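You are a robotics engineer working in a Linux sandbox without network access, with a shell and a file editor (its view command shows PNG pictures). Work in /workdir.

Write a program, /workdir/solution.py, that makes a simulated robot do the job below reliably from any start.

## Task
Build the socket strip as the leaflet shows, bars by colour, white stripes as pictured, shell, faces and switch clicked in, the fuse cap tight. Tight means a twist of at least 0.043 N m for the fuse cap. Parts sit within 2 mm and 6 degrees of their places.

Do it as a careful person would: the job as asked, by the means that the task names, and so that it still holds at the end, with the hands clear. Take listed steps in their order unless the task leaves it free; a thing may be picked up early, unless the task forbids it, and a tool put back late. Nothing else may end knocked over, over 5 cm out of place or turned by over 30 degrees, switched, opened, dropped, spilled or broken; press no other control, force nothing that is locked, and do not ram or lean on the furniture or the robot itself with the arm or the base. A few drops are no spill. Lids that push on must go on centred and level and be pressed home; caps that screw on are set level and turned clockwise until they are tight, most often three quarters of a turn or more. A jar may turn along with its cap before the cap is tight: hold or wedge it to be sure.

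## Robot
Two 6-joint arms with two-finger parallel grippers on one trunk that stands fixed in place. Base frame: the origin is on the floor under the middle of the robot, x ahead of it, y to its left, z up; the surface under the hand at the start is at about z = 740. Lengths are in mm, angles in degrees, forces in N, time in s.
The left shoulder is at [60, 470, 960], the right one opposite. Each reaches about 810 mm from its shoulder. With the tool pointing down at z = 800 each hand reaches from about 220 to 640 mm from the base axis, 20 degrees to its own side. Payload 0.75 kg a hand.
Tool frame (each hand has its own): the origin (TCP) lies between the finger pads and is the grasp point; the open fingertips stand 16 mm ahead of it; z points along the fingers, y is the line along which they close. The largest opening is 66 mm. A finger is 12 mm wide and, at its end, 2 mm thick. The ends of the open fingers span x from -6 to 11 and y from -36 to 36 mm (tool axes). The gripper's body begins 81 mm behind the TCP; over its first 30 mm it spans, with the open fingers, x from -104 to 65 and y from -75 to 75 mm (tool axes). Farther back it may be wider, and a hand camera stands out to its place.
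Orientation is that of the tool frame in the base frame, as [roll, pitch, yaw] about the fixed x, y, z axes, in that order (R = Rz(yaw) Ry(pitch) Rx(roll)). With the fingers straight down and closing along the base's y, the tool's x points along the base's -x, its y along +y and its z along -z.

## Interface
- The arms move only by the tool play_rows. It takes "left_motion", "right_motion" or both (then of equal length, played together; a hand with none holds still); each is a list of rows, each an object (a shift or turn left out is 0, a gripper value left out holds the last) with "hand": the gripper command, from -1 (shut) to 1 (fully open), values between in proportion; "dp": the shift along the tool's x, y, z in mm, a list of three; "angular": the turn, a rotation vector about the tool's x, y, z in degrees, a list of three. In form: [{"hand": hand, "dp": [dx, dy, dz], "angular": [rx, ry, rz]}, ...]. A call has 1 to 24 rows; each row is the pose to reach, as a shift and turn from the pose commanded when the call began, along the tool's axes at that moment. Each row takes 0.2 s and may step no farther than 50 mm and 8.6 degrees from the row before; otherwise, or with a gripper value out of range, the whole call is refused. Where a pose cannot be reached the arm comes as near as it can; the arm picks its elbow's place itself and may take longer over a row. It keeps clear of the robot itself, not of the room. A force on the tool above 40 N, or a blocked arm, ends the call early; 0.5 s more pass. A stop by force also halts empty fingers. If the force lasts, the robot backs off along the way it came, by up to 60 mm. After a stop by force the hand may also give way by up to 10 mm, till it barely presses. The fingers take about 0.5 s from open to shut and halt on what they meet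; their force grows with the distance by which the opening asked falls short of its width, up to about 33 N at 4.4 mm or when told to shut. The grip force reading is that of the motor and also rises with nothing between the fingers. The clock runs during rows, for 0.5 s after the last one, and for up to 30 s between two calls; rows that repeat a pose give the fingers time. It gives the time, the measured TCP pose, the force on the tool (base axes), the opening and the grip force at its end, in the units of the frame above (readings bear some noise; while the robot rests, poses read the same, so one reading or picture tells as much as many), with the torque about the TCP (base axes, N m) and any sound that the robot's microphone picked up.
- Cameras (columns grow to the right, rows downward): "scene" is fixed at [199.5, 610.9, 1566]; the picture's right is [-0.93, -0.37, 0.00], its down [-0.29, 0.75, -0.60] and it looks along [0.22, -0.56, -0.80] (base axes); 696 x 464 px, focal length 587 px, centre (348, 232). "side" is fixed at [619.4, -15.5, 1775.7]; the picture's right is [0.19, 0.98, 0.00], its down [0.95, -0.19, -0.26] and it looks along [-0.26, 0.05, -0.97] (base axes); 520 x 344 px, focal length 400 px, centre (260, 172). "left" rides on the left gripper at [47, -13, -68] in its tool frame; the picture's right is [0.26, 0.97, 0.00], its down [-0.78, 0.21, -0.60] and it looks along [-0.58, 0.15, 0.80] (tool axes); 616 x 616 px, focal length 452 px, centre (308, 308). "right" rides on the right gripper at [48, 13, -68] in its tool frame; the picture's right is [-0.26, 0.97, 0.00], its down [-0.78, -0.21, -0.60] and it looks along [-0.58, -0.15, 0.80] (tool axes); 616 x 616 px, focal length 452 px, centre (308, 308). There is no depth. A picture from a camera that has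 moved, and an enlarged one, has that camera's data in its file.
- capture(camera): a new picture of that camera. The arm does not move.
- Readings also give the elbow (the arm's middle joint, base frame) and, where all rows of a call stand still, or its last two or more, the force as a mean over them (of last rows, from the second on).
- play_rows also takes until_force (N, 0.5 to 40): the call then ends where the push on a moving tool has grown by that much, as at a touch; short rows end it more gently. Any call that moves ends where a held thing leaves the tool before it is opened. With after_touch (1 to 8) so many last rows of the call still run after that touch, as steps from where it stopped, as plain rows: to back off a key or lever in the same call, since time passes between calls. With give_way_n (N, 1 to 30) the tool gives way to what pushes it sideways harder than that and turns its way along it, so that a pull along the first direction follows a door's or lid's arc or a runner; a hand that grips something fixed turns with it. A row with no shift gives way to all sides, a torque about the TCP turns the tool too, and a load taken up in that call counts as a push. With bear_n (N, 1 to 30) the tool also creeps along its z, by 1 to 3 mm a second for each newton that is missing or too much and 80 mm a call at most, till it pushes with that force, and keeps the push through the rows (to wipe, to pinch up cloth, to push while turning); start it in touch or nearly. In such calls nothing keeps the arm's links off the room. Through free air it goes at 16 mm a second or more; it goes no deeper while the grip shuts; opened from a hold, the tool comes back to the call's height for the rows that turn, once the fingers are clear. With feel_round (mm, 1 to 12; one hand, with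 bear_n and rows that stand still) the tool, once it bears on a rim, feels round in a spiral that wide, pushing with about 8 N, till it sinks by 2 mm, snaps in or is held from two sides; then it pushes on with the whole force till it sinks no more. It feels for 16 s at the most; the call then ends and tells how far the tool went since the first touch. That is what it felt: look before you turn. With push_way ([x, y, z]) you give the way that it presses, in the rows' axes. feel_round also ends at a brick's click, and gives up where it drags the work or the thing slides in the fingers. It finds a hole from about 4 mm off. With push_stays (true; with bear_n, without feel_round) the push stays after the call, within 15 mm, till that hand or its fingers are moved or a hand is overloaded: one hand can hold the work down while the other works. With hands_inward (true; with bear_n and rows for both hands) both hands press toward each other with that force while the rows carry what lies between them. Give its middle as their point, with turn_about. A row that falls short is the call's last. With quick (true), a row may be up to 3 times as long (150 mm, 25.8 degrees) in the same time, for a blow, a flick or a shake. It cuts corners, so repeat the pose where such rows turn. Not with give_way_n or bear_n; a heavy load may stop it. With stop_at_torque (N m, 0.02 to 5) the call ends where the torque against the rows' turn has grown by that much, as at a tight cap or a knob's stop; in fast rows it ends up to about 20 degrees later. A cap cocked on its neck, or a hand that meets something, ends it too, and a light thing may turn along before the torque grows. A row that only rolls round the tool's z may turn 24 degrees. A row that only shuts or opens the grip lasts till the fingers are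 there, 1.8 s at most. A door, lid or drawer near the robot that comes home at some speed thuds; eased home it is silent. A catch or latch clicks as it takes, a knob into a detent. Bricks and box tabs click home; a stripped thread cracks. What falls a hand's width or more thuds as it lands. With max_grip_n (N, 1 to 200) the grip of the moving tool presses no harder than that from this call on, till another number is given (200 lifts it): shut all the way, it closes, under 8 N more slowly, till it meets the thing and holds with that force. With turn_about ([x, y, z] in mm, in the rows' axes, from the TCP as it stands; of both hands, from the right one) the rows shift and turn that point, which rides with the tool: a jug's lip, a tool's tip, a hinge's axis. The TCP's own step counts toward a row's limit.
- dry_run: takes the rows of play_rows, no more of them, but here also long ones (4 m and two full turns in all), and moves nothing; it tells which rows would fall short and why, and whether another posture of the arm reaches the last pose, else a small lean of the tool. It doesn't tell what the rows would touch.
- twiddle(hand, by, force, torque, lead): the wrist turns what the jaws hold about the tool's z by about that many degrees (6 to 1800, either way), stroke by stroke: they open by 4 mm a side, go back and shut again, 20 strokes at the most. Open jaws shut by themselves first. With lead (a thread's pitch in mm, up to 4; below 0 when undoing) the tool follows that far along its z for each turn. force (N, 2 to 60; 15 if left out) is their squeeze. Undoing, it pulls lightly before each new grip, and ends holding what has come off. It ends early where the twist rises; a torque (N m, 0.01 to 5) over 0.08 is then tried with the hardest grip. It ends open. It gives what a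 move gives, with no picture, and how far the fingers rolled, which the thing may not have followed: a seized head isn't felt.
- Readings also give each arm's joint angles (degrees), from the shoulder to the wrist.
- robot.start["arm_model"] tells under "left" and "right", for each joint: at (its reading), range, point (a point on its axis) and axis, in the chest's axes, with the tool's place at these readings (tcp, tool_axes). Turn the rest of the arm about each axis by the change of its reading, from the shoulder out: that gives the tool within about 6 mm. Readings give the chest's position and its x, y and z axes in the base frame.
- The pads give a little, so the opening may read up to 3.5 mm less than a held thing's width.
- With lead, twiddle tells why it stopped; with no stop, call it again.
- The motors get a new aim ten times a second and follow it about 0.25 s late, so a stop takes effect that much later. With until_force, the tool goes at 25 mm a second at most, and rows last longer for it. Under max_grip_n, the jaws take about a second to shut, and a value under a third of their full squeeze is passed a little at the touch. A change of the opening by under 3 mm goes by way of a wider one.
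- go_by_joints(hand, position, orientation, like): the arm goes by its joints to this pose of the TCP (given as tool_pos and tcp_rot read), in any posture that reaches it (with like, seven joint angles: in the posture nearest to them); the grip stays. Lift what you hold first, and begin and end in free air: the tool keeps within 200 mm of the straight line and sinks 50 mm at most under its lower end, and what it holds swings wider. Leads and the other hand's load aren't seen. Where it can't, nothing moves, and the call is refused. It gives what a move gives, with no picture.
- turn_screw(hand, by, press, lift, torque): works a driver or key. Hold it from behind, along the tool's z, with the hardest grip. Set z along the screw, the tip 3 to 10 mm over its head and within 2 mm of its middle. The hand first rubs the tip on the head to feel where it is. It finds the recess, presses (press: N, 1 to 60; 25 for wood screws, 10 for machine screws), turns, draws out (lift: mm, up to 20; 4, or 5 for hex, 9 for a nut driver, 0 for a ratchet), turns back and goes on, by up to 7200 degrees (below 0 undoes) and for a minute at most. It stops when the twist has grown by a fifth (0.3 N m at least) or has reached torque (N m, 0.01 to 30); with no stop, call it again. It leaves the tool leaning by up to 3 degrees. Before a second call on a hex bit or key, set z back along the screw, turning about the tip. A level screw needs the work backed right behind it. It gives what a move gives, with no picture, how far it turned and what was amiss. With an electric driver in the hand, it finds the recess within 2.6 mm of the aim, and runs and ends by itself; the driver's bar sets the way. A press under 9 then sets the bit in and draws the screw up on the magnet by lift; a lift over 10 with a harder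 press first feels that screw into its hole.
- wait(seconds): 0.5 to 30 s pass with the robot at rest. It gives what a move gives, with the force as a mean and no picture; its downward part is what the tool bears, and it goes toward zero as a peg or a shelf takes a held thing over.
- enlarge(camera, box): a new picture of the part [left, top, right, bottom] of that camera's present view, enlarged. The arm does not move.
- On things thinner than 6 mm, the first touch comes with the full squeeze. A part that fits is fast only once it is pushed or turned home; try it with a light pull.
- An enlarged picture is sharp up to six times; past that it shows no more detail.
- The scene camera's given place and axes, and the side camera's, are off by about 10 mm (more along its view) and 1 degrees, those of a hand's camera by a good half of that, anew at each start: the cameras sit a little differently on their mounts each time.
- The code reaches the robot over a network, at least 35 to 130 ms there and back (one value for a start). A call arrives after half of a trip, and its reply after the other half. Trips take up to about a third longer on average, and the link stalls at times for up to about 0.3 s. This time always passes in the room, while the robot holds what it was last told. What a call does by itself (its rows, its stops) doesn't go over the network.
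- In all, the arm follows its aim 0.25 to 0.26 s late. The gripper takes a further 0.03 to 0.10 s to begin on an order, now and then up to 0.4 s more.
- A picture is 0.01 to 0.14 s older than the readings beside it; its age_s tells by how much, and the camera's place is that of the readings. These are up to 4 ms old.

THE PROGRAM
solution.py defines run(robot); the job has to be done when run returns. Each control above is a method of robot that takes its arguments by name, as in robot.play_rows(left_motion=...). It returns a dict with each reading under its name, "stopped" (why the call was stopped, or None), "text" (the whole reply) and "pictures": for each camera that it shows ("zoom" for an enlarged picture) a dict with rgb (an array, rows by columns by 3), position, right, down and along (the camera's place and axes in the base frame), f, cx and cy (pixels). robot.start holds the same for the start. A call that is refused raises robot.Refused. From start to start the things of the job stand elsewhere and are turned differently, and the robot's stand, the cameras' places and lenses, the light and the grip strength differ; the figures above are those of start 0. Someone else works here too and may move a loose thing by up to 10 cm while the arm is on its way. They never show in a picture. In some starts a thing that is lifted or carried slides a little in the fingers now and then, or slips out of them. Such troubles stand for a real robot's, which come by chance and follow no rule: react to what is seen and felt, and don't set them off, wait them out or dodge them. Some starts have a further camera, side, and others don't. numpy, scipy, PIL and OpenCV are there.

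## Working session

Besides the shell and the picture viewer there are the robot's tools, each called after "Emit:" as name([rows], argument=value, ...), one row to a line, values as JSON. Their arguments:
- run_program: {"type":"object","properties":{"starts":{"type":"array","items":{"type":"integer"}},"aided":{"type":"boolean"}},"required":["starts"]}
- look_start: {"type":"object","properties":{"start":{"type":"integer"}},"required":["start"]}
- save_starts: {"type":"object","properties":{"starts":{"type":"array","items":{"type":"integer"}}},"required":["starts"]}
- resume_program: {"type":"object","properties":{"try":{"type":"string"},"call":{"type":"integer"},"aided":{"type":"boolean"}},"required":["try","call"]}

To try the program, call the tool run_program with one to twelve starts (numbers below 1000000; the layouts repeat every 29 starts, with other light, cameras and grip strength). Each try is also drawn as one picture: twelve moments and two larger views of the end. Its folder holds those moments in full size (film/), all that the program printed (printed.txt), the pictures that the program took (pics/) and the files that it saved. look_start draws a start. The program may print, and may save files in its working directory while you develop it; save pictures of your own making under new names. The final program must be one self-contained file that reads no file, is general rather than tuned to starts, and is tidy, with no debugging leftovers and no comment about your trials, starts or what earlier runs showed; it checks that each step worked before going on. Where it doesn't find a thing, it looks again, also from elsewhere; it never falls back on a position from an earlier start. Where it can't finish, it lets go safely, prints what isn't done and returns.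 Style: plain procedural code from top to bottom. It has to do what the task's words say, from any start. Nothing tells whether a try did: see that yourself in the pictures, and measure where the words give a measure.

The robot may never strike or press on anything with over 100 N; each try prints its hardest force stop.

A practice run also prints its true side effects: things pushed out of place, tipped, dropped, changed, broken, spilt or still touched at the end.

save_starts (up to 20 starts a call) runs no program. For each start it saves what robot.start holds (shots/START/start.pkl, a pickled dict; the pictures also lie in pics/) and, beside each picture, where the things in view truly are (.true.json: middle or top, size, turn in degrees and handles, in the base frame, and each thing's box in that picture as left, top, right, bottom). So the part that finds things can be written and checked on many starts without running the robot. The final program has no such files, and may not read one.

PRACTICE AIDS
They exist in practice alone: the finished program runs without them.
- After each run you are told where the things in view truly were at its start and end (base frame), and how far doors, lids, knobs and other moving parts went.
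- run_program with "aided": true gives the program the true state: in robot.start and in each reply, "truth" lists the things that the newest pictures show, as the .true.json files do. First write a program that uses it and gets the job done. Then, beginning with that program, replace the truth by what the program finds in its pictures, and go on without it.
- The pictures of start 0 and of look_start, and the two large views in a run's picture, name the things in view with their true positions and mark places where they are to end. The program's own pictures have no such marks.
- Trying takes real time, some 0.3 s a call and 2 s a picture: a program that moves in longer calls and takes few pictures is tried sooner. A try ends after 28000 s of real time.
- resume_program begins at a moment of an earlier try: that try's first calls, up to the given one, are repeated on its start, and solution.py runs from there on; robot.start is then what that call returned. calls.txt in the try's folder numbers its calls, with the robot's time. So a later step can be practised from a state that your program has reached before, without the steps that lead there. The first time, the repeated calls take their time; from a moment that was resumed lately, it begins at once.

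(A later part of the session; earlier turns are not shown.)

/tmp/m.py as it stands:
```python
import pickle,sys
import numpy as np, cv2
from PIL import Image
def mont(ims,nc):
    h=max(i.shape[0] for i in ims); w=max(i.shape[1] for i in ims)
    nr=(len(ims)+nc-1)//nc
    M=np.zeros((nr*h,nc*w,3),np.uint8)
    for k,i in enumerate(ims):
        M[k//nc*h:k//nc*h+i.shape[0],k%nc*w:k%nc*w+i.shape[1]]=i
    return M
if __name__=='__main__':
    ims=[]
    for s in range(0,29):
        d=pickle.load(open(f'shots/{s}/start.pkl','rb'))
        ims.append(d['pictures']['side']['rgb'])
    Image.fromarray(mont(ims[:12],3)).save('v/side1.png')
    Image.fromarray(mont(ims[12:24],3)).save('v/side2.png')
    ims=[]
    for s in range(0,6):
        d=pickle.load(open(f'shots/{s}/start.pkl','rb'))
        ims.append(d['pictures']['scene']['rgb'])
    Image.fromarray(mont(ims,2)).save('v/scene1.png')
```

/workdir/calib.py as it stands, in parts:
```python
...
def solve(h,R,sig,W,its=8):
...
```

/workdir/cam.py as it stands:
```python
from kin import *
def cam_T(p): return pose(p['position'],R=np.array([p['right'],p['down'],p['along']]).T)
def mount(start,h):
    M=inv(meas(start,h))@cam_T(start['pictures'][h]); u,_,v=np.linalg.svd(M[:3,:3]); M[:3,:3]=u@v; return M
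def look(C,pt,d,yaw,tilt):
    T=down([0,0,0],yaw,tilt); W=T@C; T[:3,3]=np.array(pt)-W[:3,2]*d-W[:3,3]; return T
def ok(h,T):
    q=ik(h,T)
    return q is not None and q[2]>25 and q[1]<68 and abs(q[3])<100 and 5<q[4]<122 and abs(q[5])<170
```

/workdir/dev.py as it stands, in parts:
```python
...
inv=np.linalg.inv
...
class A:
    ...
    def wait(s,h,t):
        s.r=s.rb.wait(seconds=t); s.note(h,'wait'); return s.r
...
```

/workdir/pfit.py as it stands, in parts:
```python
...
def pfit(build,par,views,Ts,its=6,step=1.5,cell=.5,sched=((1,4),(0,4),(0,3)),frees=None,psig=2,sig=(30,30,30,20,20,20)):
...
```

View /workdir/v/a.png

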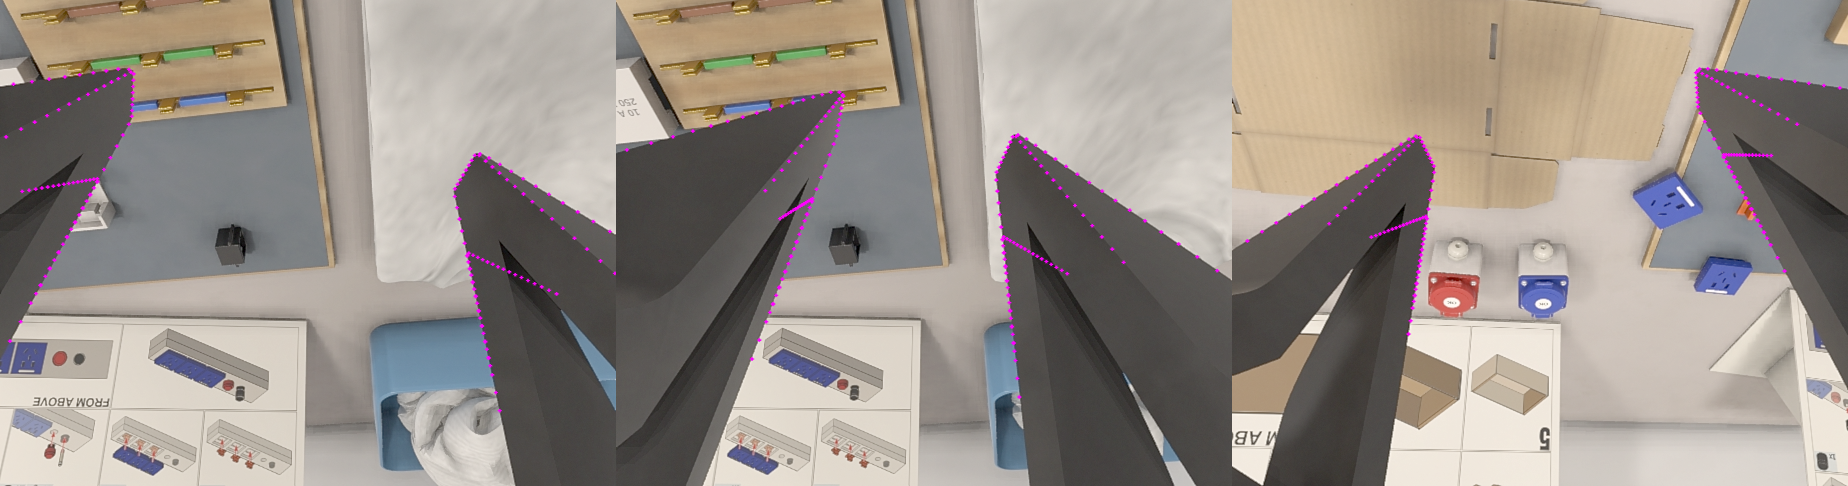

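```bash
mkdir -p /workdir/src; cd /workdir/src; cat > 10_geometry.py <<'E'
"""Builds the socket strip of the leaflet.

Lengths are in mm and angles in degrees. A pose is a 4 x 4 matrix. Every part has a solid
model, whose edges are fitted to the hand cameras' pictures; the same fits calibrate the arms.
"""
import os

os.environ.setdefault("OPENBLAS_NUM_THREADS", "1")

import cv2
import numpy as np
from numpy.linalg import inv, norm
from scipy.spatial.transform import Rotation

cv2.setNumThreads(1)

HANDS = ("left", "right")
SIDE = {"left": 1, "right": -1}
X, Y, Z = np.eye(3)
TABLE_Z = 740.0
BOARD_Z = 751.0

STATE = {}  # the robot and its last reply
ARM = {}  # by hand: aim, readings, calibration and what it holds
THING = {}  # by name: kind, pose and state of everything on the table


class Trouble(Exception):
    """A step did not work as it should."""


# ---------------------------------------------------------------------------- geometry


def pose(p=(0, 0, 0), R=np.eye(3)):
    p = np.asarray(p, float)
    T = np.zeros(np.broadcast_shapes(p.shape[:-1], R.shape[:-2]) + (4, 4))
    T[..., :3, :3], T[..., :3, 3], T[..., 3, 3] = R, p, 1
    return T


def about(axis, degrees):
    """Rotation about x (0), y (1) or z (2)."""
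    a = np.radians(degrees)
    R = np.zeros(np.shape(a) + (3, 3))
    i, j = (axis + 1) % 3, (axis + 2) % 3
    R[..., axis, axis] = 1
    R[..., i, i] = R[..., j, j] = np.cos(a)
    R[..., j, i], R[..., i, j] = np.sin(a), -np.sin(a)
    return R


def rotation(vector):
    v = np.asarray(vector, float)
    return Rotation.from_rotvec(v.reshape(-1, 3), degrees=True).as_matrix().reshape(v.shape + (3,))


def turn_of(T):
    R = T[..., :3, :3]
    return Rotation.from_matrix(R.reshape(-1, 3, 3)).as_rotvec(degrees=True).reshape(R.shape[:-1])


def flat(x, y, z, yaw=0.0):
    return pose(np.stack(np.broadcast_arrays(x, y, z), -1), about(2, yaw))


def yaw_of(T):
    return np.degrees(np.arctan2(T[..., 1, 0], T[..., 0, 0]))


def apply(T, points):
    if np.ndim(points) == 1:
        return T[..., :3, :3] @ points + T[..., :3, 3]
    return points @ np.swapaxes(T[..., :3, :3], -1, -2) + T[..., None, :3, 3]


def moved(T, shift):
    return pose(shift) @ T


def nudged(T, step, centre):
    """T shifted by step[:3] and turned by step[3:] about the centre."""
    return pose(centre + step[:3], rotation(step[3:])) @ moved(T, -centre)


def unit(v):
    return v / np.maximum(norm(v, axis=-1, keepdims=True), 1e-9)


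def angle_between(a, b):
    return np.degrees(np.arccos(np.clip(np.sum(unit(a) * unit(b), -1), -1, 1)))


def swing(a, b):
    """The smallest rotation that takes direction a to direction b."""
    axis = np.cross(a, b)
    return rotation((unit(axis) if norm(axis) > 1e-9 else X) * angle_between(a, b))


def downward(p, yaw=0.0, tilt=0.0):
    """A tool pose. At yaw 0 the camera is on the robot's side; tilt leans the hand that way."""
    return pose(p, about(2, yaw) @ about(1, -np.asarray(tilt, float)) @ np.diag([-1.0, 1, -1]))


E
cat > 20_models.py <<'E'
# ---------------------------------------------------------------------------- solid models


def box(x0, x1, y0, y1, z0, z1, solid=True):
    return "box", solid, np.array([x0, y0, z0], float), np.array([x1, y1, z1], float)


def slab(x, y, length, width, z0, z1, solid=True):
    return box(x - length / 2, x + length / 2, y - width / 2, y + width / 2, z0, z1, solid)


def rod(x, y, diameter, z0, z1, solid=True):
    return ("rod",) + slab(x, y, diameter, diameter, z0, z1, solid)[1:]


def inside(shapes, points):
    """Which points lie in the solid. Later shapes add to earlier ones or cut into them."""
    result = np.zeros(points.shape[:-1], bool)
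    for form, solid, low, high in shapes:
        hit = ((points >= low) & (points <= high)).all(-1)
        if form == "rod":
            hit &= norm(points[..., :2] - (low + high)[:2] / 2, axis=-1) <= (high - low)[0] / 2
        result[hit] = solid
    return result


def spread(length, spacing):
    count = max(2, round(length / spacing))
    return (np.arange(count)[:, None] + 0.5) / count * 2 - 1


def creases(shapes, spacing):
    """Points on the solid's edges, the normals of the two faces there, and which are convex."""
    rows = []
    for form, _, low, high in shapes:
        mid, half = (low + high) / 2, (high - low) / 2
        if form == "box":
            for along, a, b in ((X, Y, Z), (Y, Z, X), (Z, X, Y)):
                line = spread(2 * half @ along, spacing) * along
                rows += [(mid + (line + i * a + j * b) * half, a, b)
                         for i in (-1, 1) for j in (-1, 1)]
        else:
            ring = about(2, 180 * spread(2 * np.pi * half[0], spacing)[:, 0])[..., 0]
            rows += [(mid + (ring + end * Z) * half, ring, Z) for end in (-1, 1)]
    P, A, B = np.concatenate([np.broadcast_arrays(*row) for row in rows], axis=1)
    signs = np.array([(1, 1), (1, -1), (-1, 1), (-1, -1)])
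    filled = np.stack([inside(shapes, P + 0.12 * (i * A + j * B)) for i, j in signs], 1)
    convex, concave = filled.sum(1) == 1, filled.sum(1) == 3
    outward = signs[(filled == convex[:, None]).argmax(1)] * np.where(convex, -1, 1)[:, None]
    keep = np.flatnonzero(convex | concave)
    keep = keep[np.unique(np.round(P[keep] / 0.5), axis=0, return_index=True)[1]]
    return P[keep], (A * outward[:, :1])[keep], (B * outward[:, 1:])[keep], convex[keep]


def voxels(shapes, low, high, cell):
    axes = [np.arange(low[i] + cell / 2, high[i], cell) for i in range(3)]
    grid = np.zeros([len(a) for a in axes], bool)
    for form, solid, a, b in shapes:
        part = tuple(slice(*np.searchsorted(axes[i], [a[i], b[i]])) for i in range(3))
        mid = (a + b) / 2
        radius = np.hypot(axes[0][part[0], None] - mid[0], axes[1][None, part[1]] - mid[1])
        grid[part][(radius <= b[0] - mid[0]) | (form == "box")] = solid
    return np.pad(grid, 1)


def make_model(shapes, marks=(), spacing=1.0, cell=0.25):
    """Marks are flat rectangles on upper faces: x, y, length, width, z, turn."""
    P, A, B, convex = creases(shapes, spacing)
    D = np.cross(A, B)
    for x, y, length, width, z, turn in marks:
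        u, v = about(2, turn).T[:2]
        for along, across in ((u * length, v * width), (v * width, u * length)):
            line = spread(norm(along), spacing) * along / 2 + [x, y, z]
            line = np.r_[line + across / 2, line - across / 2]
            up = np.tile(Z, (len(line), 1))
            P, A, B, D = np.r_[P, line], np.r_[A, up], np.r_[B, up], np.r_[D, 0 * up + unit(along)]
            convex = np.r_[convex, np.ones(len(line), bool)]
    low = np.min([s[2] for s in shapes if s[1]], 0)
    high = np.max([s[3] for s in shapes if s[1]], 0)
    return dict(shapes=shapes, P=P, A=A, B=B, D=D, convex=convex, low=low, high=high,
                mid=(low + high) / 2, spacing=spacing, cell=cell,
                grid=voxels(shapes, low, high, cell))


SOCKETS_X = (-5, 45, 95)
GROOVES_Y = {"brown": -14, "green": 0, "blue": 14}
FUSE_X, SWITCH_X = -82, -52

MODEL = {
    "board": make_model([slab(0, 0, 640, 340, -11, -0.4), slab(0, 0, 630, 330, -0.4, 0.4)],
                        spacing=6, cell=2),
    "lower": make_model(
        [slab(0, 0, 260, 56, 0.6, 22), slab(0, 0, 254, 50, 10, 22, False),
         box(-127, -104, -25, 25, 10, 14), box(-127, -107.4, -13.6, 13.6, 3, 14, False),
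         box(-130, -127, -13.6, 13.6, 3, 22, False), slab(-123.2, 0, 4, 35.2, 3, 14, False),
         slab(FUSE_X, 0, 21.2, 21.2, 3, 10, False), slab(SWITCH_X, 0, 24, 40, 3, 10, False)]
        + [slab(45, y, 151.2, 3.6, 3, 10, False) for y in GROOVES_Y.values()],
        [(x, y, 4.3, 9, 10, 0) for x in (-35, 123.7) for y in GROOVES_Y.values()], 2, 0.5),
    "upper": make_model(
        [slab(0, 0, 260, 56, 6, 23), rod(FUSE_X, 0, 17.4, 6, 23, False),
         rod(SWITCH_X, 0, 16.1, 6, 23, False)]
        + [slab(x, 0, 41.2, 41.2, 16, 23, False) for x in SOCKETS_X]
        + [slab(x, 0, 23.3, 17.4, 13.3, 16, False) for x in SOCKETS_X], (), 2, 0.5),
    "rack": make_model([slab(0, 0, 165.2, 100, 0.4, 8.7)], spacing=3, cell=1),
    "block": make_model([box(-20.3, 74.5, -17.9, 17.9, 0.4, 13), rod(0, 0, 7.8, 2, 13, False),
                         rod(55.5, 0, 16.3, 2, 13, False)], spacing=2, cell=0.5),
    "bar": make_model([slab(0, 0, 150, 2.3, 0, 10)]
                      + [slab(x, 0, 9.8, 4.8, 7.3, 22) for x in (-50, 0, 50)]
                      + [slab(x, 0, 33.8, 4.8, 7.3, 13.5) for x in (-25, 25)]),
    "inlet": make_model([slab(0, 0, 22, 25.9, 0, 24), slab(-4.6, 0, 2.8, 34, 0, 24),
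                         box(-11, 3, -10.5, 10.5, 3.5, 20.5, False)]),
    "holder": make_model([slab(0, 0, 20, 20, 0, 7.7), rod(0, 0, 16, 7.7, 45),
                          rod(0, 0, 7.6, 20, 45, False)]),
    "shutter": make_model([slab(0, 0, 22, 16, 0, 3), slab(0, 0, 15, 5, 3, 13)], spacing=0.8),
    "face": make_model([slab(0, 0, 40, 40, 0, 6.7), slab(0, 0, 46, 46, 6.7, 15)],
                       [(0, 19, 24, 3.1, 15, 0), (7.5, 9, 4, 8, 15, 0), (-7.5, 9, 4, 8, 15, 0),
                        (0, 0, 2, 8, 15, 0), (7.5, -10, 2, 8, 15, -30), (-7.5, -10, 2, 8, 15, 30)],
                       1.3, 0.5),
    "fuse": make_model([rod(0, 0, 6, 0, 32)], spacing=0.7),
    "switch": make_model([rod(0, 0, 15.1, 0, 12), rod(0, 0, 22, 12, 21), rod(0, 0, 15, 21, 25)]),
    "cap": make_model([rod(0, 0, 17.9, 0, 15), rod(0, 0, 16, 0, 9, False)]),
}


def finger_section(width, back):
    """A finger's x range and its inner and outer y at this distance behind its tip."""
    inner = width / 2 + 0.096 * back
    return -1.8 - 0.353 * back, 8.2 + 0.194 * back, inner, inner + 1.66 + 0.356 * min(back, 50)


def finger_model(width):
    """The fingers' edges that their own camera sees."""
    lines = []
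    for side in (-1, 1):
        corners = []
        for back in (0, 30):
            rear, front, inner, outer = finger_section(width, back)
            corners += [np.array([x, side * y, 16 - back])
                        for x, y in ((rear, inner), (front, inner), (front, outer))]
        lines += [(corners[i], corners[j]) for i, j in ((0, 1), (1, 2), (0, 3), (2, 5))]
    P = [(a + b) / 2 + spread(norm(b - a), 0.7) * (b - a) / 2 for a, b in lines]
    D = [0 * p + unit(b - a) for p, (a, b) in zip(P, lines)]
    return dict(P=np.concatenate(P), D=np.concatenate(D), mid=np.zeros(3), grid=None)


def screened(model, points, eye, samples=40):
    """Which points the model hides from the eye (all in the model's frame)."""
    ray = unit(eye - points)
    ray[np.abs(ray) < 1e-6] = 1e-6
    a, b = (model["low"] - points) / ray, (model["high"] - points) / ray
    enter = np.maximum(np.minimum(a, b).max(1), 0)
    leave = np.maximum(a, b).min(1)
    hit = leave > enter
    t = enter[hit, None] + (leave - enter)[hit, None] * ((np.arange(samples) + 0.5) / samples) ** 1.3
    cells = (points[hit, None] + t[..., None] * ray[hit, None] - model["low"]) / model["cell"] + 1
    cells = np.minimum(cells.astype(int), np.array(model["grid"].shape) - 1)
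    hit[hit] = model["grid"][cells[..., 0], cells[..., 1], cells[..., 2]].any(1)
    return hit


def visible_edges(model, eye):
    """Points, directions and weights of the edges seen from the eye. Outlines count most."""
    if model["grid"] is None:
        return model["P"], model["D"], np.ones(len(model["P"]))
    ray = unit(eye - model["P"])
    a, b = np.sum(ray * model["A"], 1), np.sum(ray * model["B"], 1)
    keep = np.where(model["convex"], np.maximum(a, b), np.minimum(a, b)) > 0.05
    P, D = model["P"][keep], model["D"][keep]
    N = (model["A"] * (a > 0)[:, None] + model["B"] * (b > 0)[:, None])[keep]
    W = np.where(model["convex"], np.where(a * b < 0, 1, 0.6), 0.2)[keep]
    for form, solid, low, high in model["shapes"]:
        mid, half = (low + high) / 2, (high - low) / 2
        toward = (eye - mid) * [1, 1, 0]
        if form == "rod" and solid and norm(toward) > 1.5 * half[0]:
            for side in (-1, 1):
                out = about(2, side * np.degrees(np.arccos(half[0] / norm(toward)))) @ unit(toward)
                line = mid + (out + spread(2 * half[2], model["spacing"]) * Z) * half
                P, D, N = np.r_[P, line], np.r_[D, 0 * line + Z], np.r_[N, 0 * line + out]
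                W = np.r_[W, np.ones(len(line))]
    keep = ~screened(model, P + N * model["cell"] * 0.9, eye)
    return P[keep], D[keep], W[keep]


E
cat > 30_arms.py <<'E'
# ---------------------------------------------------------------------------- arms

UPPER_ARM = np.array([59.55, 0, 300])
FOREARM, WRIST_TO_TCP = 300.0, 199.7
JOINT_LOW = np.array([-100, -60, 28, -120, 14, -168])
JOINT_HIGH = np.array([100, 67, 160, 120, 119, 168])


def shoulder(hand):
    return np.array([60.0, 470 * SIDE[hand], 960])


def pose_at(hand, q):
    """The tool's pose at these six joint angles."""
    s = -SIDE[hand]
    R = about(2, s * q[..., 0]) @ about(1, q[..., 1])
    p = shoulder(hand) + R @ UPPER_ARM
    R = R @ about(1, q[..., 2])
    p = p + R[..., 2] * FOREARM
    R = R @ about(2, s * q[..., 3]) @ about(1, q[..., 4])
    return pose(p + R[..., 2] * WRIST_TO_TCP, R @ about(2, s * q[..., 5]))


def joints_at(hand, T):
    """The inverse of pose_at. Beyond its reach the arm is stretched toward the pose."""
    wrist = T[..., :3, 3] - T[..., :3, 2] * WRIST_TO_TCP - shoulder(hand)
    upper, crook = norm(UPPER_ARM), np.arctan2(UPPER_ARM[0], UPPER_ARM[2])
    waist = np.degrees(np.arctan2(wrist[..., 1], wrist[..., 0]))
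    cosine = (np.sum(wrist**2, -1) - upper**2 - FOREARM**2) / (2 * upper * FOREARM)
    bend = np.arccos(np.clip(cosine, -1, 1))
    lean = np.arctan2(norm(wrist[..., :2], axis=-1), wrist[..., 2])
    lean = lean - np.arctan2(FOREARM * np.sin(bend), upper + FOREARM * np.cos(bend))
    M = np.swapaxes(about(2, waist) @ about(1, np.degrees(lean + bend)), -1, -2) @ T[..., :3, :3]
    s = -SIDE[hand]
    return np.degrees(np.stack([
        s * np.radians(waist), lean - crook, bend + crook, s * np.arctan2(M[..., 1, 2], M[..., 0, 2]),
        np.arccos(np.clip(M[..., 2, 2], -1, 1)), s * np.arctan2(M[..., 2, 1], -M[..., 2, 0])], -1))


def true_pose(hand, q, errors=None):
    """Where the tool truly is at these readings. Errors: joint offsets, shift, camera mount."""
    errors = ARM[hand]["errors"] if errors is None else errors
    return moved(pose_at(hand, q + errors[..., :6]), errors[..., 6:9])


def mount(hand, errors=None):
    """The camera's pose in the tool frame."""
    errors = ARM[hand]["errors"] if errors is None else errors
    return ARM[hand]["given_mount"] @ pose(errors[..., 9:12], rotation(errors[..., 12:15]))


def joints_for(hand, T):
    errors = ARM[hand]["errors"]
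    return joints_at(hand, moved(T, -errors[6:9])) - errors[:6]


def within_range(q, margin=0):
    return ((q > JOINT_LOW + margin) & (q < JOINT_HIGH - margin)).all(-1)


def tool(hand):
    return true_pose(hand, ARM[hand]["q"])


def read_pose(reply, hand):
    R = Rotation.from_euler("xyz", reply[hand + "_tcp_rot"], degrees=True).as_matrix()
    return pose(reply[hand + "_tool_pos"], R)


def take_in(reply, active=None):
    """Keeps a reply's readings. After a stop the moving arm is aimed at where it stands."""
    STATE["reply"] = reply
    for hand in HANDS:
        arm = ARM[hand]
        arm["q"] = joints_at(hand, read_pose(reply, hand))
        arm["width"] = reply[hand + "_gripper_width"]
        if hand == active and reply["stopped"]:
            arm["aim"] = arm["q"].copy()
    return reply


def trailing(hand, q, way):
    """How far joints that move this way (-1 to 1) stay off their aim, by friction and weight."""
    upper, fore = np.sin(np.radians([q[1] + 11, q[1] + q[2]]))
    load = 0.58 * upper + 0.42 * fore
    sag = np.array([0, 1.6 * load, 0.45 * fore, 0, 0, 0])
    friction = np.array([0.22, 1.0 * load, 0.35, 0.15, 0.2, 0.25])
    learnt = ARM[hand]["trail"]
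    return sag + learnt[0] - way * (friction + learnt[1])


def play(hand, aims, grip=None, **options):
    """Plays one row for each of these joint aims."""
    arm = ARM[hand]
    back = inv(pose_at(hand, arm["aim"]))
    rows = []
    for aim in aims:
        step = back @ pose_at(hand, aim)
        rows.append({"dp": step[:3, 3].tolist(), "angular": turn_of(step).tolist()})
        if grip is not None:
            rows[-1]["hand"] = float(np.clip(grip / 33 - 1, -1, 1))
    reply = STATE["robot"].play_rows(**{hand + "_motion": rows}, **options)
    arm["aim"] = np.array(aims[-1])
    return take_in(reply, hand)


def aims_along(hand, path):
    """The joint aims that make the joints pass through these readings despite their friction."""
    arm = ARM[hand]
    aims, last, way = [], arm["q"], arm["way"].copy()
    for q in path:
        moving = np.abs(q - last) > 0.04
        way = np.where(moving, np.sign(q - last), way)
        last = np.where(moving, q, last)
        aims.append(q - trailing(hand, q, way))
    arm["way"] = way
    return aims


def follow(hand, path, grip=None, **options):
    """Moves through these joint readings, one row each. Tells whether it was not stopped."""
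    aims = [ARM[hand]["aim"]]
    for aim in aims_along(hand, path):
        step = inv(pose_at(hand, aims[-1])) @ pose_at(hand, aim)
        count = int(max(norm(step[:3, 3]) / 46, norm(turn_of(step)) / 8.2)) + 1
        aims += list(np.linspace(aims[-1], aim, count + 1)[1:])
    for first in range(1, len(aims), 20):
        if play(hand, aims[first:first + 20], grip, **options)["stopped"]:
            return False
    return True


def straight(hand, start, end, pace):
    """Joint readings along a straight line of the tool, in steps of at most pace."""
    turn = turn_of(end @ inv(start))
    shift = end[:3, 3] - start[:3, 3]
    count = int(max(norm(shift) / pace, norm(turn) / min(7, pace))) + 1
    u = np.arange(1, count + 1)[:, None] / count
    return list(joints_for(hand, pose(start[:3, 3] + u * shift, rotation(u * turn) @ start[:3, :3])))


def rest(seconds=0.5):
    return take_in(STATE["robot"].wait(seconds=seconds))


def set_grip(hand, width, **options):
    return play(hand, [ARM[hand]["aim"]] * 2, width, **options)


def hand_points(width):
    """Points on the hull of the hand, in the tool frame."""
    points = []
    for back in (0, 3, 7, 12, 18, 26, 36, 50, 70):
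        rear, front, inner, outer = finger_section(width, back)
        points += [(x, side * y, 16 - back) for x in np.linspace(rear, front, 3)
                   for y in (inner, outer) for side in (-1, 1)]
    for xs, ys, zs in (((-28, 30), np.linspace(-76, 76, 7), (-80, -112)),
                       ((40, 66), (-27, 0, 27), (-62, -92)),
                       ((-105, -75, -45), (-26, 0, 26), (-98, -140)),
                       ((-32, 32), (-36, 36), (-150, -200, -235))):
        points += [(x, y, z) for x in xs for y in ys for z in zs]
    return np.array(points)


def hull_of(kind):
    """Points on the outer edges of a part."""
    model = MODEL[kind]
    points = model["P"][model["convex"]]
    return points[:: max(1, len(points) // 150)]


def carried_points(hand):
    points = hand_points(ARM[hand]["width"])
    held = ARM[hand]["held"]
    if held:
        points = np.r_[points, apply(ARM[hand]["grip"], hull_of(THING[held]["kind"]))]
    return points


def raised(hand, T, points, level):
    """The pose above T with all points above the level, drawn in to stay within reach."""
    T = moved(T, Z * max(0, level - apply(T, points)[:, 2].min()))
    inward = unit((shoulder(hand) - T[:3, 3] + T[:3, 2] * WRIST_TO_TCP) * [1, 1, 0])
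    while joints_for(hand, T)[2] < JOINT_LOW[2]:
        T = moved(T, 3 * inward)
    return T


def travel(hand, goal, grip=None, level=BOARD_Z + 80):
    """Goes to the pose over the top of everything on the table."""
    points = carried_points(hand)
    start = tool(hand)
    first, last = raised(hand, start, points, level), raised(hand, goal, points, level)
    a, b = joints_for(hand, first), joints_for(hand, last)
    way = pose_at(hand, np.linspace(a, b, 21))
    step = inv(way[:-1]) @ way[1:]
    count = int(20 * max(norm(step[:, :3, 3], axis=1).max() / 40, norm(turn_of(step), axis=1).max() / 7.5))
    path = straight(hand, start, first, 25) if norm(first - start) > 1 else []
    path += [joints_for(hand, raised(hand, true_pose(hand, q), points, level))
             for q in np.linspace(a, b, count + 2)[1:]]
    if norm(last - goal) > 1:
        path += straight(hand, last, goal, 15)
    if not follow(hand, path + path[-1:], grip):
        raise Trouble("the %s arm was stopped on its way" % hand)


def park(hand):
    goal = downward([330, 420 * SIDE[hand], 960], -15 * SIDE[hand])
    if norm(tool(hand)[:3, 3] - goal[:3, 3]) > 40:
        travel(hand, goal)


def bring(hand, goal, grip=None):
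    """Travels with one arm, the other being out of its way."""
    park(HANDS[1 - HANDS.index(hand)])
    travel(hand, goal, grip)


E
cat > 40_vision.py <<'E'
# ---------------------------------------------------------------------------- fitting models

WIDE = ((2, 6), (2, 4), (1, 5), (1, 3), (0, 4), (0, 2))  # pyramid level, reach in its pixels
NARROW = WIDE[2:]


def camera_pose(picture):
    axes = np.array([picture["right"], picture["down"], picture["along"]]).T
    return pose(picture["position"], Rotation.from_matrix(axes).as_matrix())


def make_view(hand, picture):
    view = dict(hand=hand, rgb=picture["rgb"], f=picture["f"], width=ARM[hand]["width"],
                centre=np.array([picture["cx"], picture["cy"]]) - 0.5,
                q=joints_at(hand, camera_pose(picture) @ inv(ARM[hand]["given_mount"])))
    update_view(view)
    return view


def update_view(view):
    """Sets the view's camera pose by the calibration, and masks the fingers."""
    hand = view["hand"]
    view["tool"] = true_pose(hand, view["q"])
    view["camera"] = view["tool"] @ mount(hand)
    view["free"] = np.ones(view["rgb"].shape[:2], np.uint8)
    for side in (-1, 1):
        for backs in ((0, 45), (45, 72)):
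            corners = []
            for back in backs:
                rear, front, inner, outer = finger_section(view["width"], back)
                corners += [(x, side * y, 16 - back) for y in (inner, outer)
                            for x in (rear, front + 8 * (back > 45))]
            pixels = project(view, apply(view["tool"], np.array(corners))).clip(-9000, 9000)
            cv2.fillConvexPoly(view["free"], cv2.convexHull(np.round(pixels).astype(np.int32)), 0)
    view["free"] = cv2.erode(view["free"], np.ones((9, 9), np.uint8))


def snap(hand, point=None, radius=0):
    """A new view; given a point, enlarged to this radius around it."""
    if point is None:
        return make_view(hand, STATE["robot"].capture(camera=hand)["pictures"][hand])
    lens = STATE["robot"].start["pictures"][hand]
    p = apply(inv(tool(hand) @ mount(hand)), point)
    size = lens["rgb"].shape[0]
    half = np.clip(lens["f"] * radius / p[2], size / 10, size / 2)
    u, v = np.clip(p[:2] / p[2] * lens["f"] + [lens["cx"], lens["cy"]], half, size - half)
    part = [int(u - half), int(v - half), int(u - half) + int(2 * half), int(v - half) + int(2 * half)]
    return make_view(hand, STATE["robot"].enlarge(camera=hand, box=part)["pictures"]["zoom"])


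def pyramid(view, level):
    if "levels" not in view:
        view["levels"] = [cv2.GaussianBlur(np.log(view["rgb"].astype(np.float32) + 20), (0, 0), 0.7)]
    while len(view["levels"]) <= level:
        view["levels"].append(cv2.pyrDown(view["levels"][-1]))
    return view["levels"][level]


def project(view, points):
    Q = apply(inv(view["camera"]), points)
    return Q[..., :2] / np.maximum(Q[..., 2:], 1) * view["f"] + view["centre"]


def in_sight(view, pixels):
    u, v = np.round(pixels).clip(-1, 9999).astype(int).T
    rows, columns = view["free"].shape
    seen = (u > 3) & (v > 3) & (u < columns - 4) & (v < rows - 4)
    seen[seen] = view["free"][v[seen], u[seen]] > 0
    return seen


def edge_normals(Q, D):
    """Unit normals in the picture of edges with these places and directions in the camera frame."""
    tangent = D[..., :2] - Q[..., :2] / Q[..., 2:] * D[..., 2:]
    return unit(tangent)[..., ::-1] * [1, -1], norm(tangent, axis=-1)


def edges_in_view(view, model, T, screens=()):
    """The model's edges that are in sight: points, pixels, normals there and weights."""
    eye = view["camera"][:3, 3]
    P, D, W = visible_edges(model, apply(inv(T), eye))
    P, R = apply(T, P), view["camera"][:3, :3]
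    Q = (P - eye) @ R
    normal, length = edge_normals(Q, D @ T[:3, :3].T @ R)
    pixels = project(view, P)
    keep = in_sight(view, pixels) & (length > 0.15) & (Q[:, 2] > 20)
    for kind, place in screens:
        back = inv(place)
        ahead = P[keep] + 0.8 * unit(eye - P[keep])
        keep[keep] = ~screened(MODEL[kind], apply(back, ahead), apply(back, eye))
    return P[keep], pixels[keep], normal[keep], W[keep]


def edge_candidates(view, pixels, normal, level, reach):
    """Offsets and strengths of the three strongest edges along each normal."""
    steps = np.arange(-reach - 2, reach + 3)
    tangent = normal[:, ::-1] * [1, -1]
    grid = (pixels[:, None, None] / 2**level + steps[:, None] * normal[:, None, None]
            + np.array([-1.5, 0, 1.5])[:, None, None] * tangent[:, None, None])
    profile = cv2.remap(pyramid(view, level), grid.reshape(len(pixels), -1, 2).astype(np.float32), None,
                        cv2.INTER_LINEAR, borderMode=cv2.BORDER_REPLICATE)
    profile = profile.reshape(len(pixels), 3, -1, 3).mean(1)
    slope = norm(profile[:, 2:] - profile[:, :-2], axis=2)
    a, b, c = slope[:, :-2], slope[:, 1:-1], slope[:, 2:]
    strength = np.where((b >= a) & (b > c), b, 0)
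    offset = steps[2:-2] + np.clip(0.5 * (a - c) / np.minimum(a - 2 * b + c, -1e-6), -1, 1)
    best = np.argsort(-strength, 1)[:, :3]
    return np.take_along_axis(offset, best, 1) * 2**level, np.take_along_axis(strength, best, 1)


def belief(shift, turn, axes=np.eye(3)):
    """The weight of a prior pose that is known to within this shift and turn along the axes."""
    weight = np.zeros((6, 6))
    weight[:3, :3] = axes / np.square(shift) @ axes.T
    weight[3:, 3:] = axes / np.square(turn) @ axes.T
    return weight


def fit(views, model, T, prior, stages=WIDE, screens=(), expected=None):
    """Fits a model's edges to the views. Gives the pose, a score (0 to 1) and the fit's weight."""
    expected = T if expected is None else expected
    for level, reach in stages:
        centre = apply(T, model["mid"])
        drift = np.r_[centre - apply(expected, model["mid"]), turn_of(T @ inv(expected))]
        rows = []
        for view in views:
            P, pixels, normal, W = edges_in_view(view, model, T, screens)
            if len(P):
                Q = apply(inv(view["camera"]), P)
                slope = np.c_[normal, -np.sum(normal * Q[:, :2], 1) / Q[:, 2]] * view["f"] / Q[:, 2:]
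                slope = slope @ view["camera"][:3, :3].T
                J = np.c_[slope, np.radians(np.cross(P - centre, slope))]
                rows.append((J, W) + edge_candidates(view, pixels, normal, level, reach))
        if sum(len(row[0]) for row in rows) < 12:
            return T, 0.0, np.zeros((6, 6))
        J, W, offset, strength = (np.concatenate(column) for column in zip(*rows))
        quality = (strength / (strength + 0.06)) ** 2
        step, index = np.zeros(6), np.arange(len(J))
        for scale in np.geomspace(0.7 * reach, max(0.9, 0.2 * reach), 5) * 2**level:
            match = quality / (1 + ((offset - (J @ step)[:, None]) / scale) ** 2) ** 2
            best = match.argmax(1)
            weight = match[index, best] * W * 0.25 / scale**2
            firmness = J.T @ (J * weight[:, None])
            step = np.linalg.solve(firmness + prior, J.T @ (weight * offset[index, best]) - prior @ drift)
        T = nudged(T, step, centre)
    return T, float(match[index, best] @ W / W.sum()), firmness


def edge_maps(view, level, margin):
    """For twelve directions, how much of an edge with that normal each pixel shows."""
    gx, gy = (cv2.Sobel(pyramid(view, level), cv2.CV_32F, *d) / 4 for d in ((1, 0), (0, 1)))
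    xx, xy, yy = (gx * gx).sum(2), (gx * gy).sum(2), (gy * gy).sum(2)
    strength, direction = np.sqrt(xx + yy), 0.5 * np.arctan2(2 * xy, xx - yy)
    strength = strength / (strength + 0.12) * view["free"][:: 2**level, :: 2**level]
    maps = [cv2.GaussianBlur(strength * np.cos(direction - k * np.float32(np.pi / 12)) ** 8, (0, 0), 0.7)
            for k in range(12)]
    maps = np.pad(maps, ((0, 0), (margin, margin + 1), (margin, margin + 1)))
    return np.lib.stride_tricks.sliding_window_view(maps, (2 * margin + 1,) * 2, (1, 2))


def direction_bins(normal):
    return np.round(np.arctan2(normal[..., 1], normal[..., 0]) * 12 / np.pi).astype(int) % 12


def slide(view, model, guesses, level, margin, screens=()):
    """Slides each guess over the picture to where its edges match best; the best come first."""
    maps = edge_maps(view, level, margin)
    found = []
    for T in guesses:
        P, pixels, normal, W = edges_in_view(view, model, T, screens)
        some = slice(None, None, len(P) // 300 + 1)
        if len(P) > 12:
            u, v = np.round(pixels[some] / 2**level).astype(int).T
            score = np.tensordot(W[some], maps[direction_bins(normal[some]), v, u], 1) / W[some].sum()
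            row, column = np.unravel_index(score.argmax(), score.shape)
            depth = apply(inv(view["camera"]), P)[:, 2].mean()
            shift = np.array([column - margin, row - margin, 0]) * 2**level * depth / view["f"]
            found.append((score.max(), moved(T, view["camera"][:3, :3] @ shift)))
    return [T for _, T in sorted(found, key=lambda pair: -pair[0])]


def best_fit(views, model, guesses, prior, **options):
    results = [fit(views, model, T, prior, **options) for T in guesses]
    return max(results, key=lambda result: result[1], default=(None, 0.0, None))


E
cd ..; cat > build.sh <<'E'
#!/bin/sh
cd /workdir; cat src/*.py > main.py
E
chmod +x build.sh; ./build.sh; time python3 -c "import main"
```

```text
real	0m0.678s
user	0m0.461s
sys	0m0.088s
```

```bash
cd /workdir && ls && wc -l src/* && cat build.sh
```

```text
__pycache__
a.py
build.sh
cal.pkl
calib.py
calx.pkl
cam.py
dev.py
kin.py
lowposes.pkl
m.py
main.py
models.py
pfit.py
pics
runs
shots
solution.py
src
start0
v
vis.py
  104 src/10_geometry.py
  183 src/20_models.py
  218 src/30_arms.py
  186 src/40_vision.py
  691 total
#!/bin/sh
cd /workdir; cat src/*.py > main.py
```

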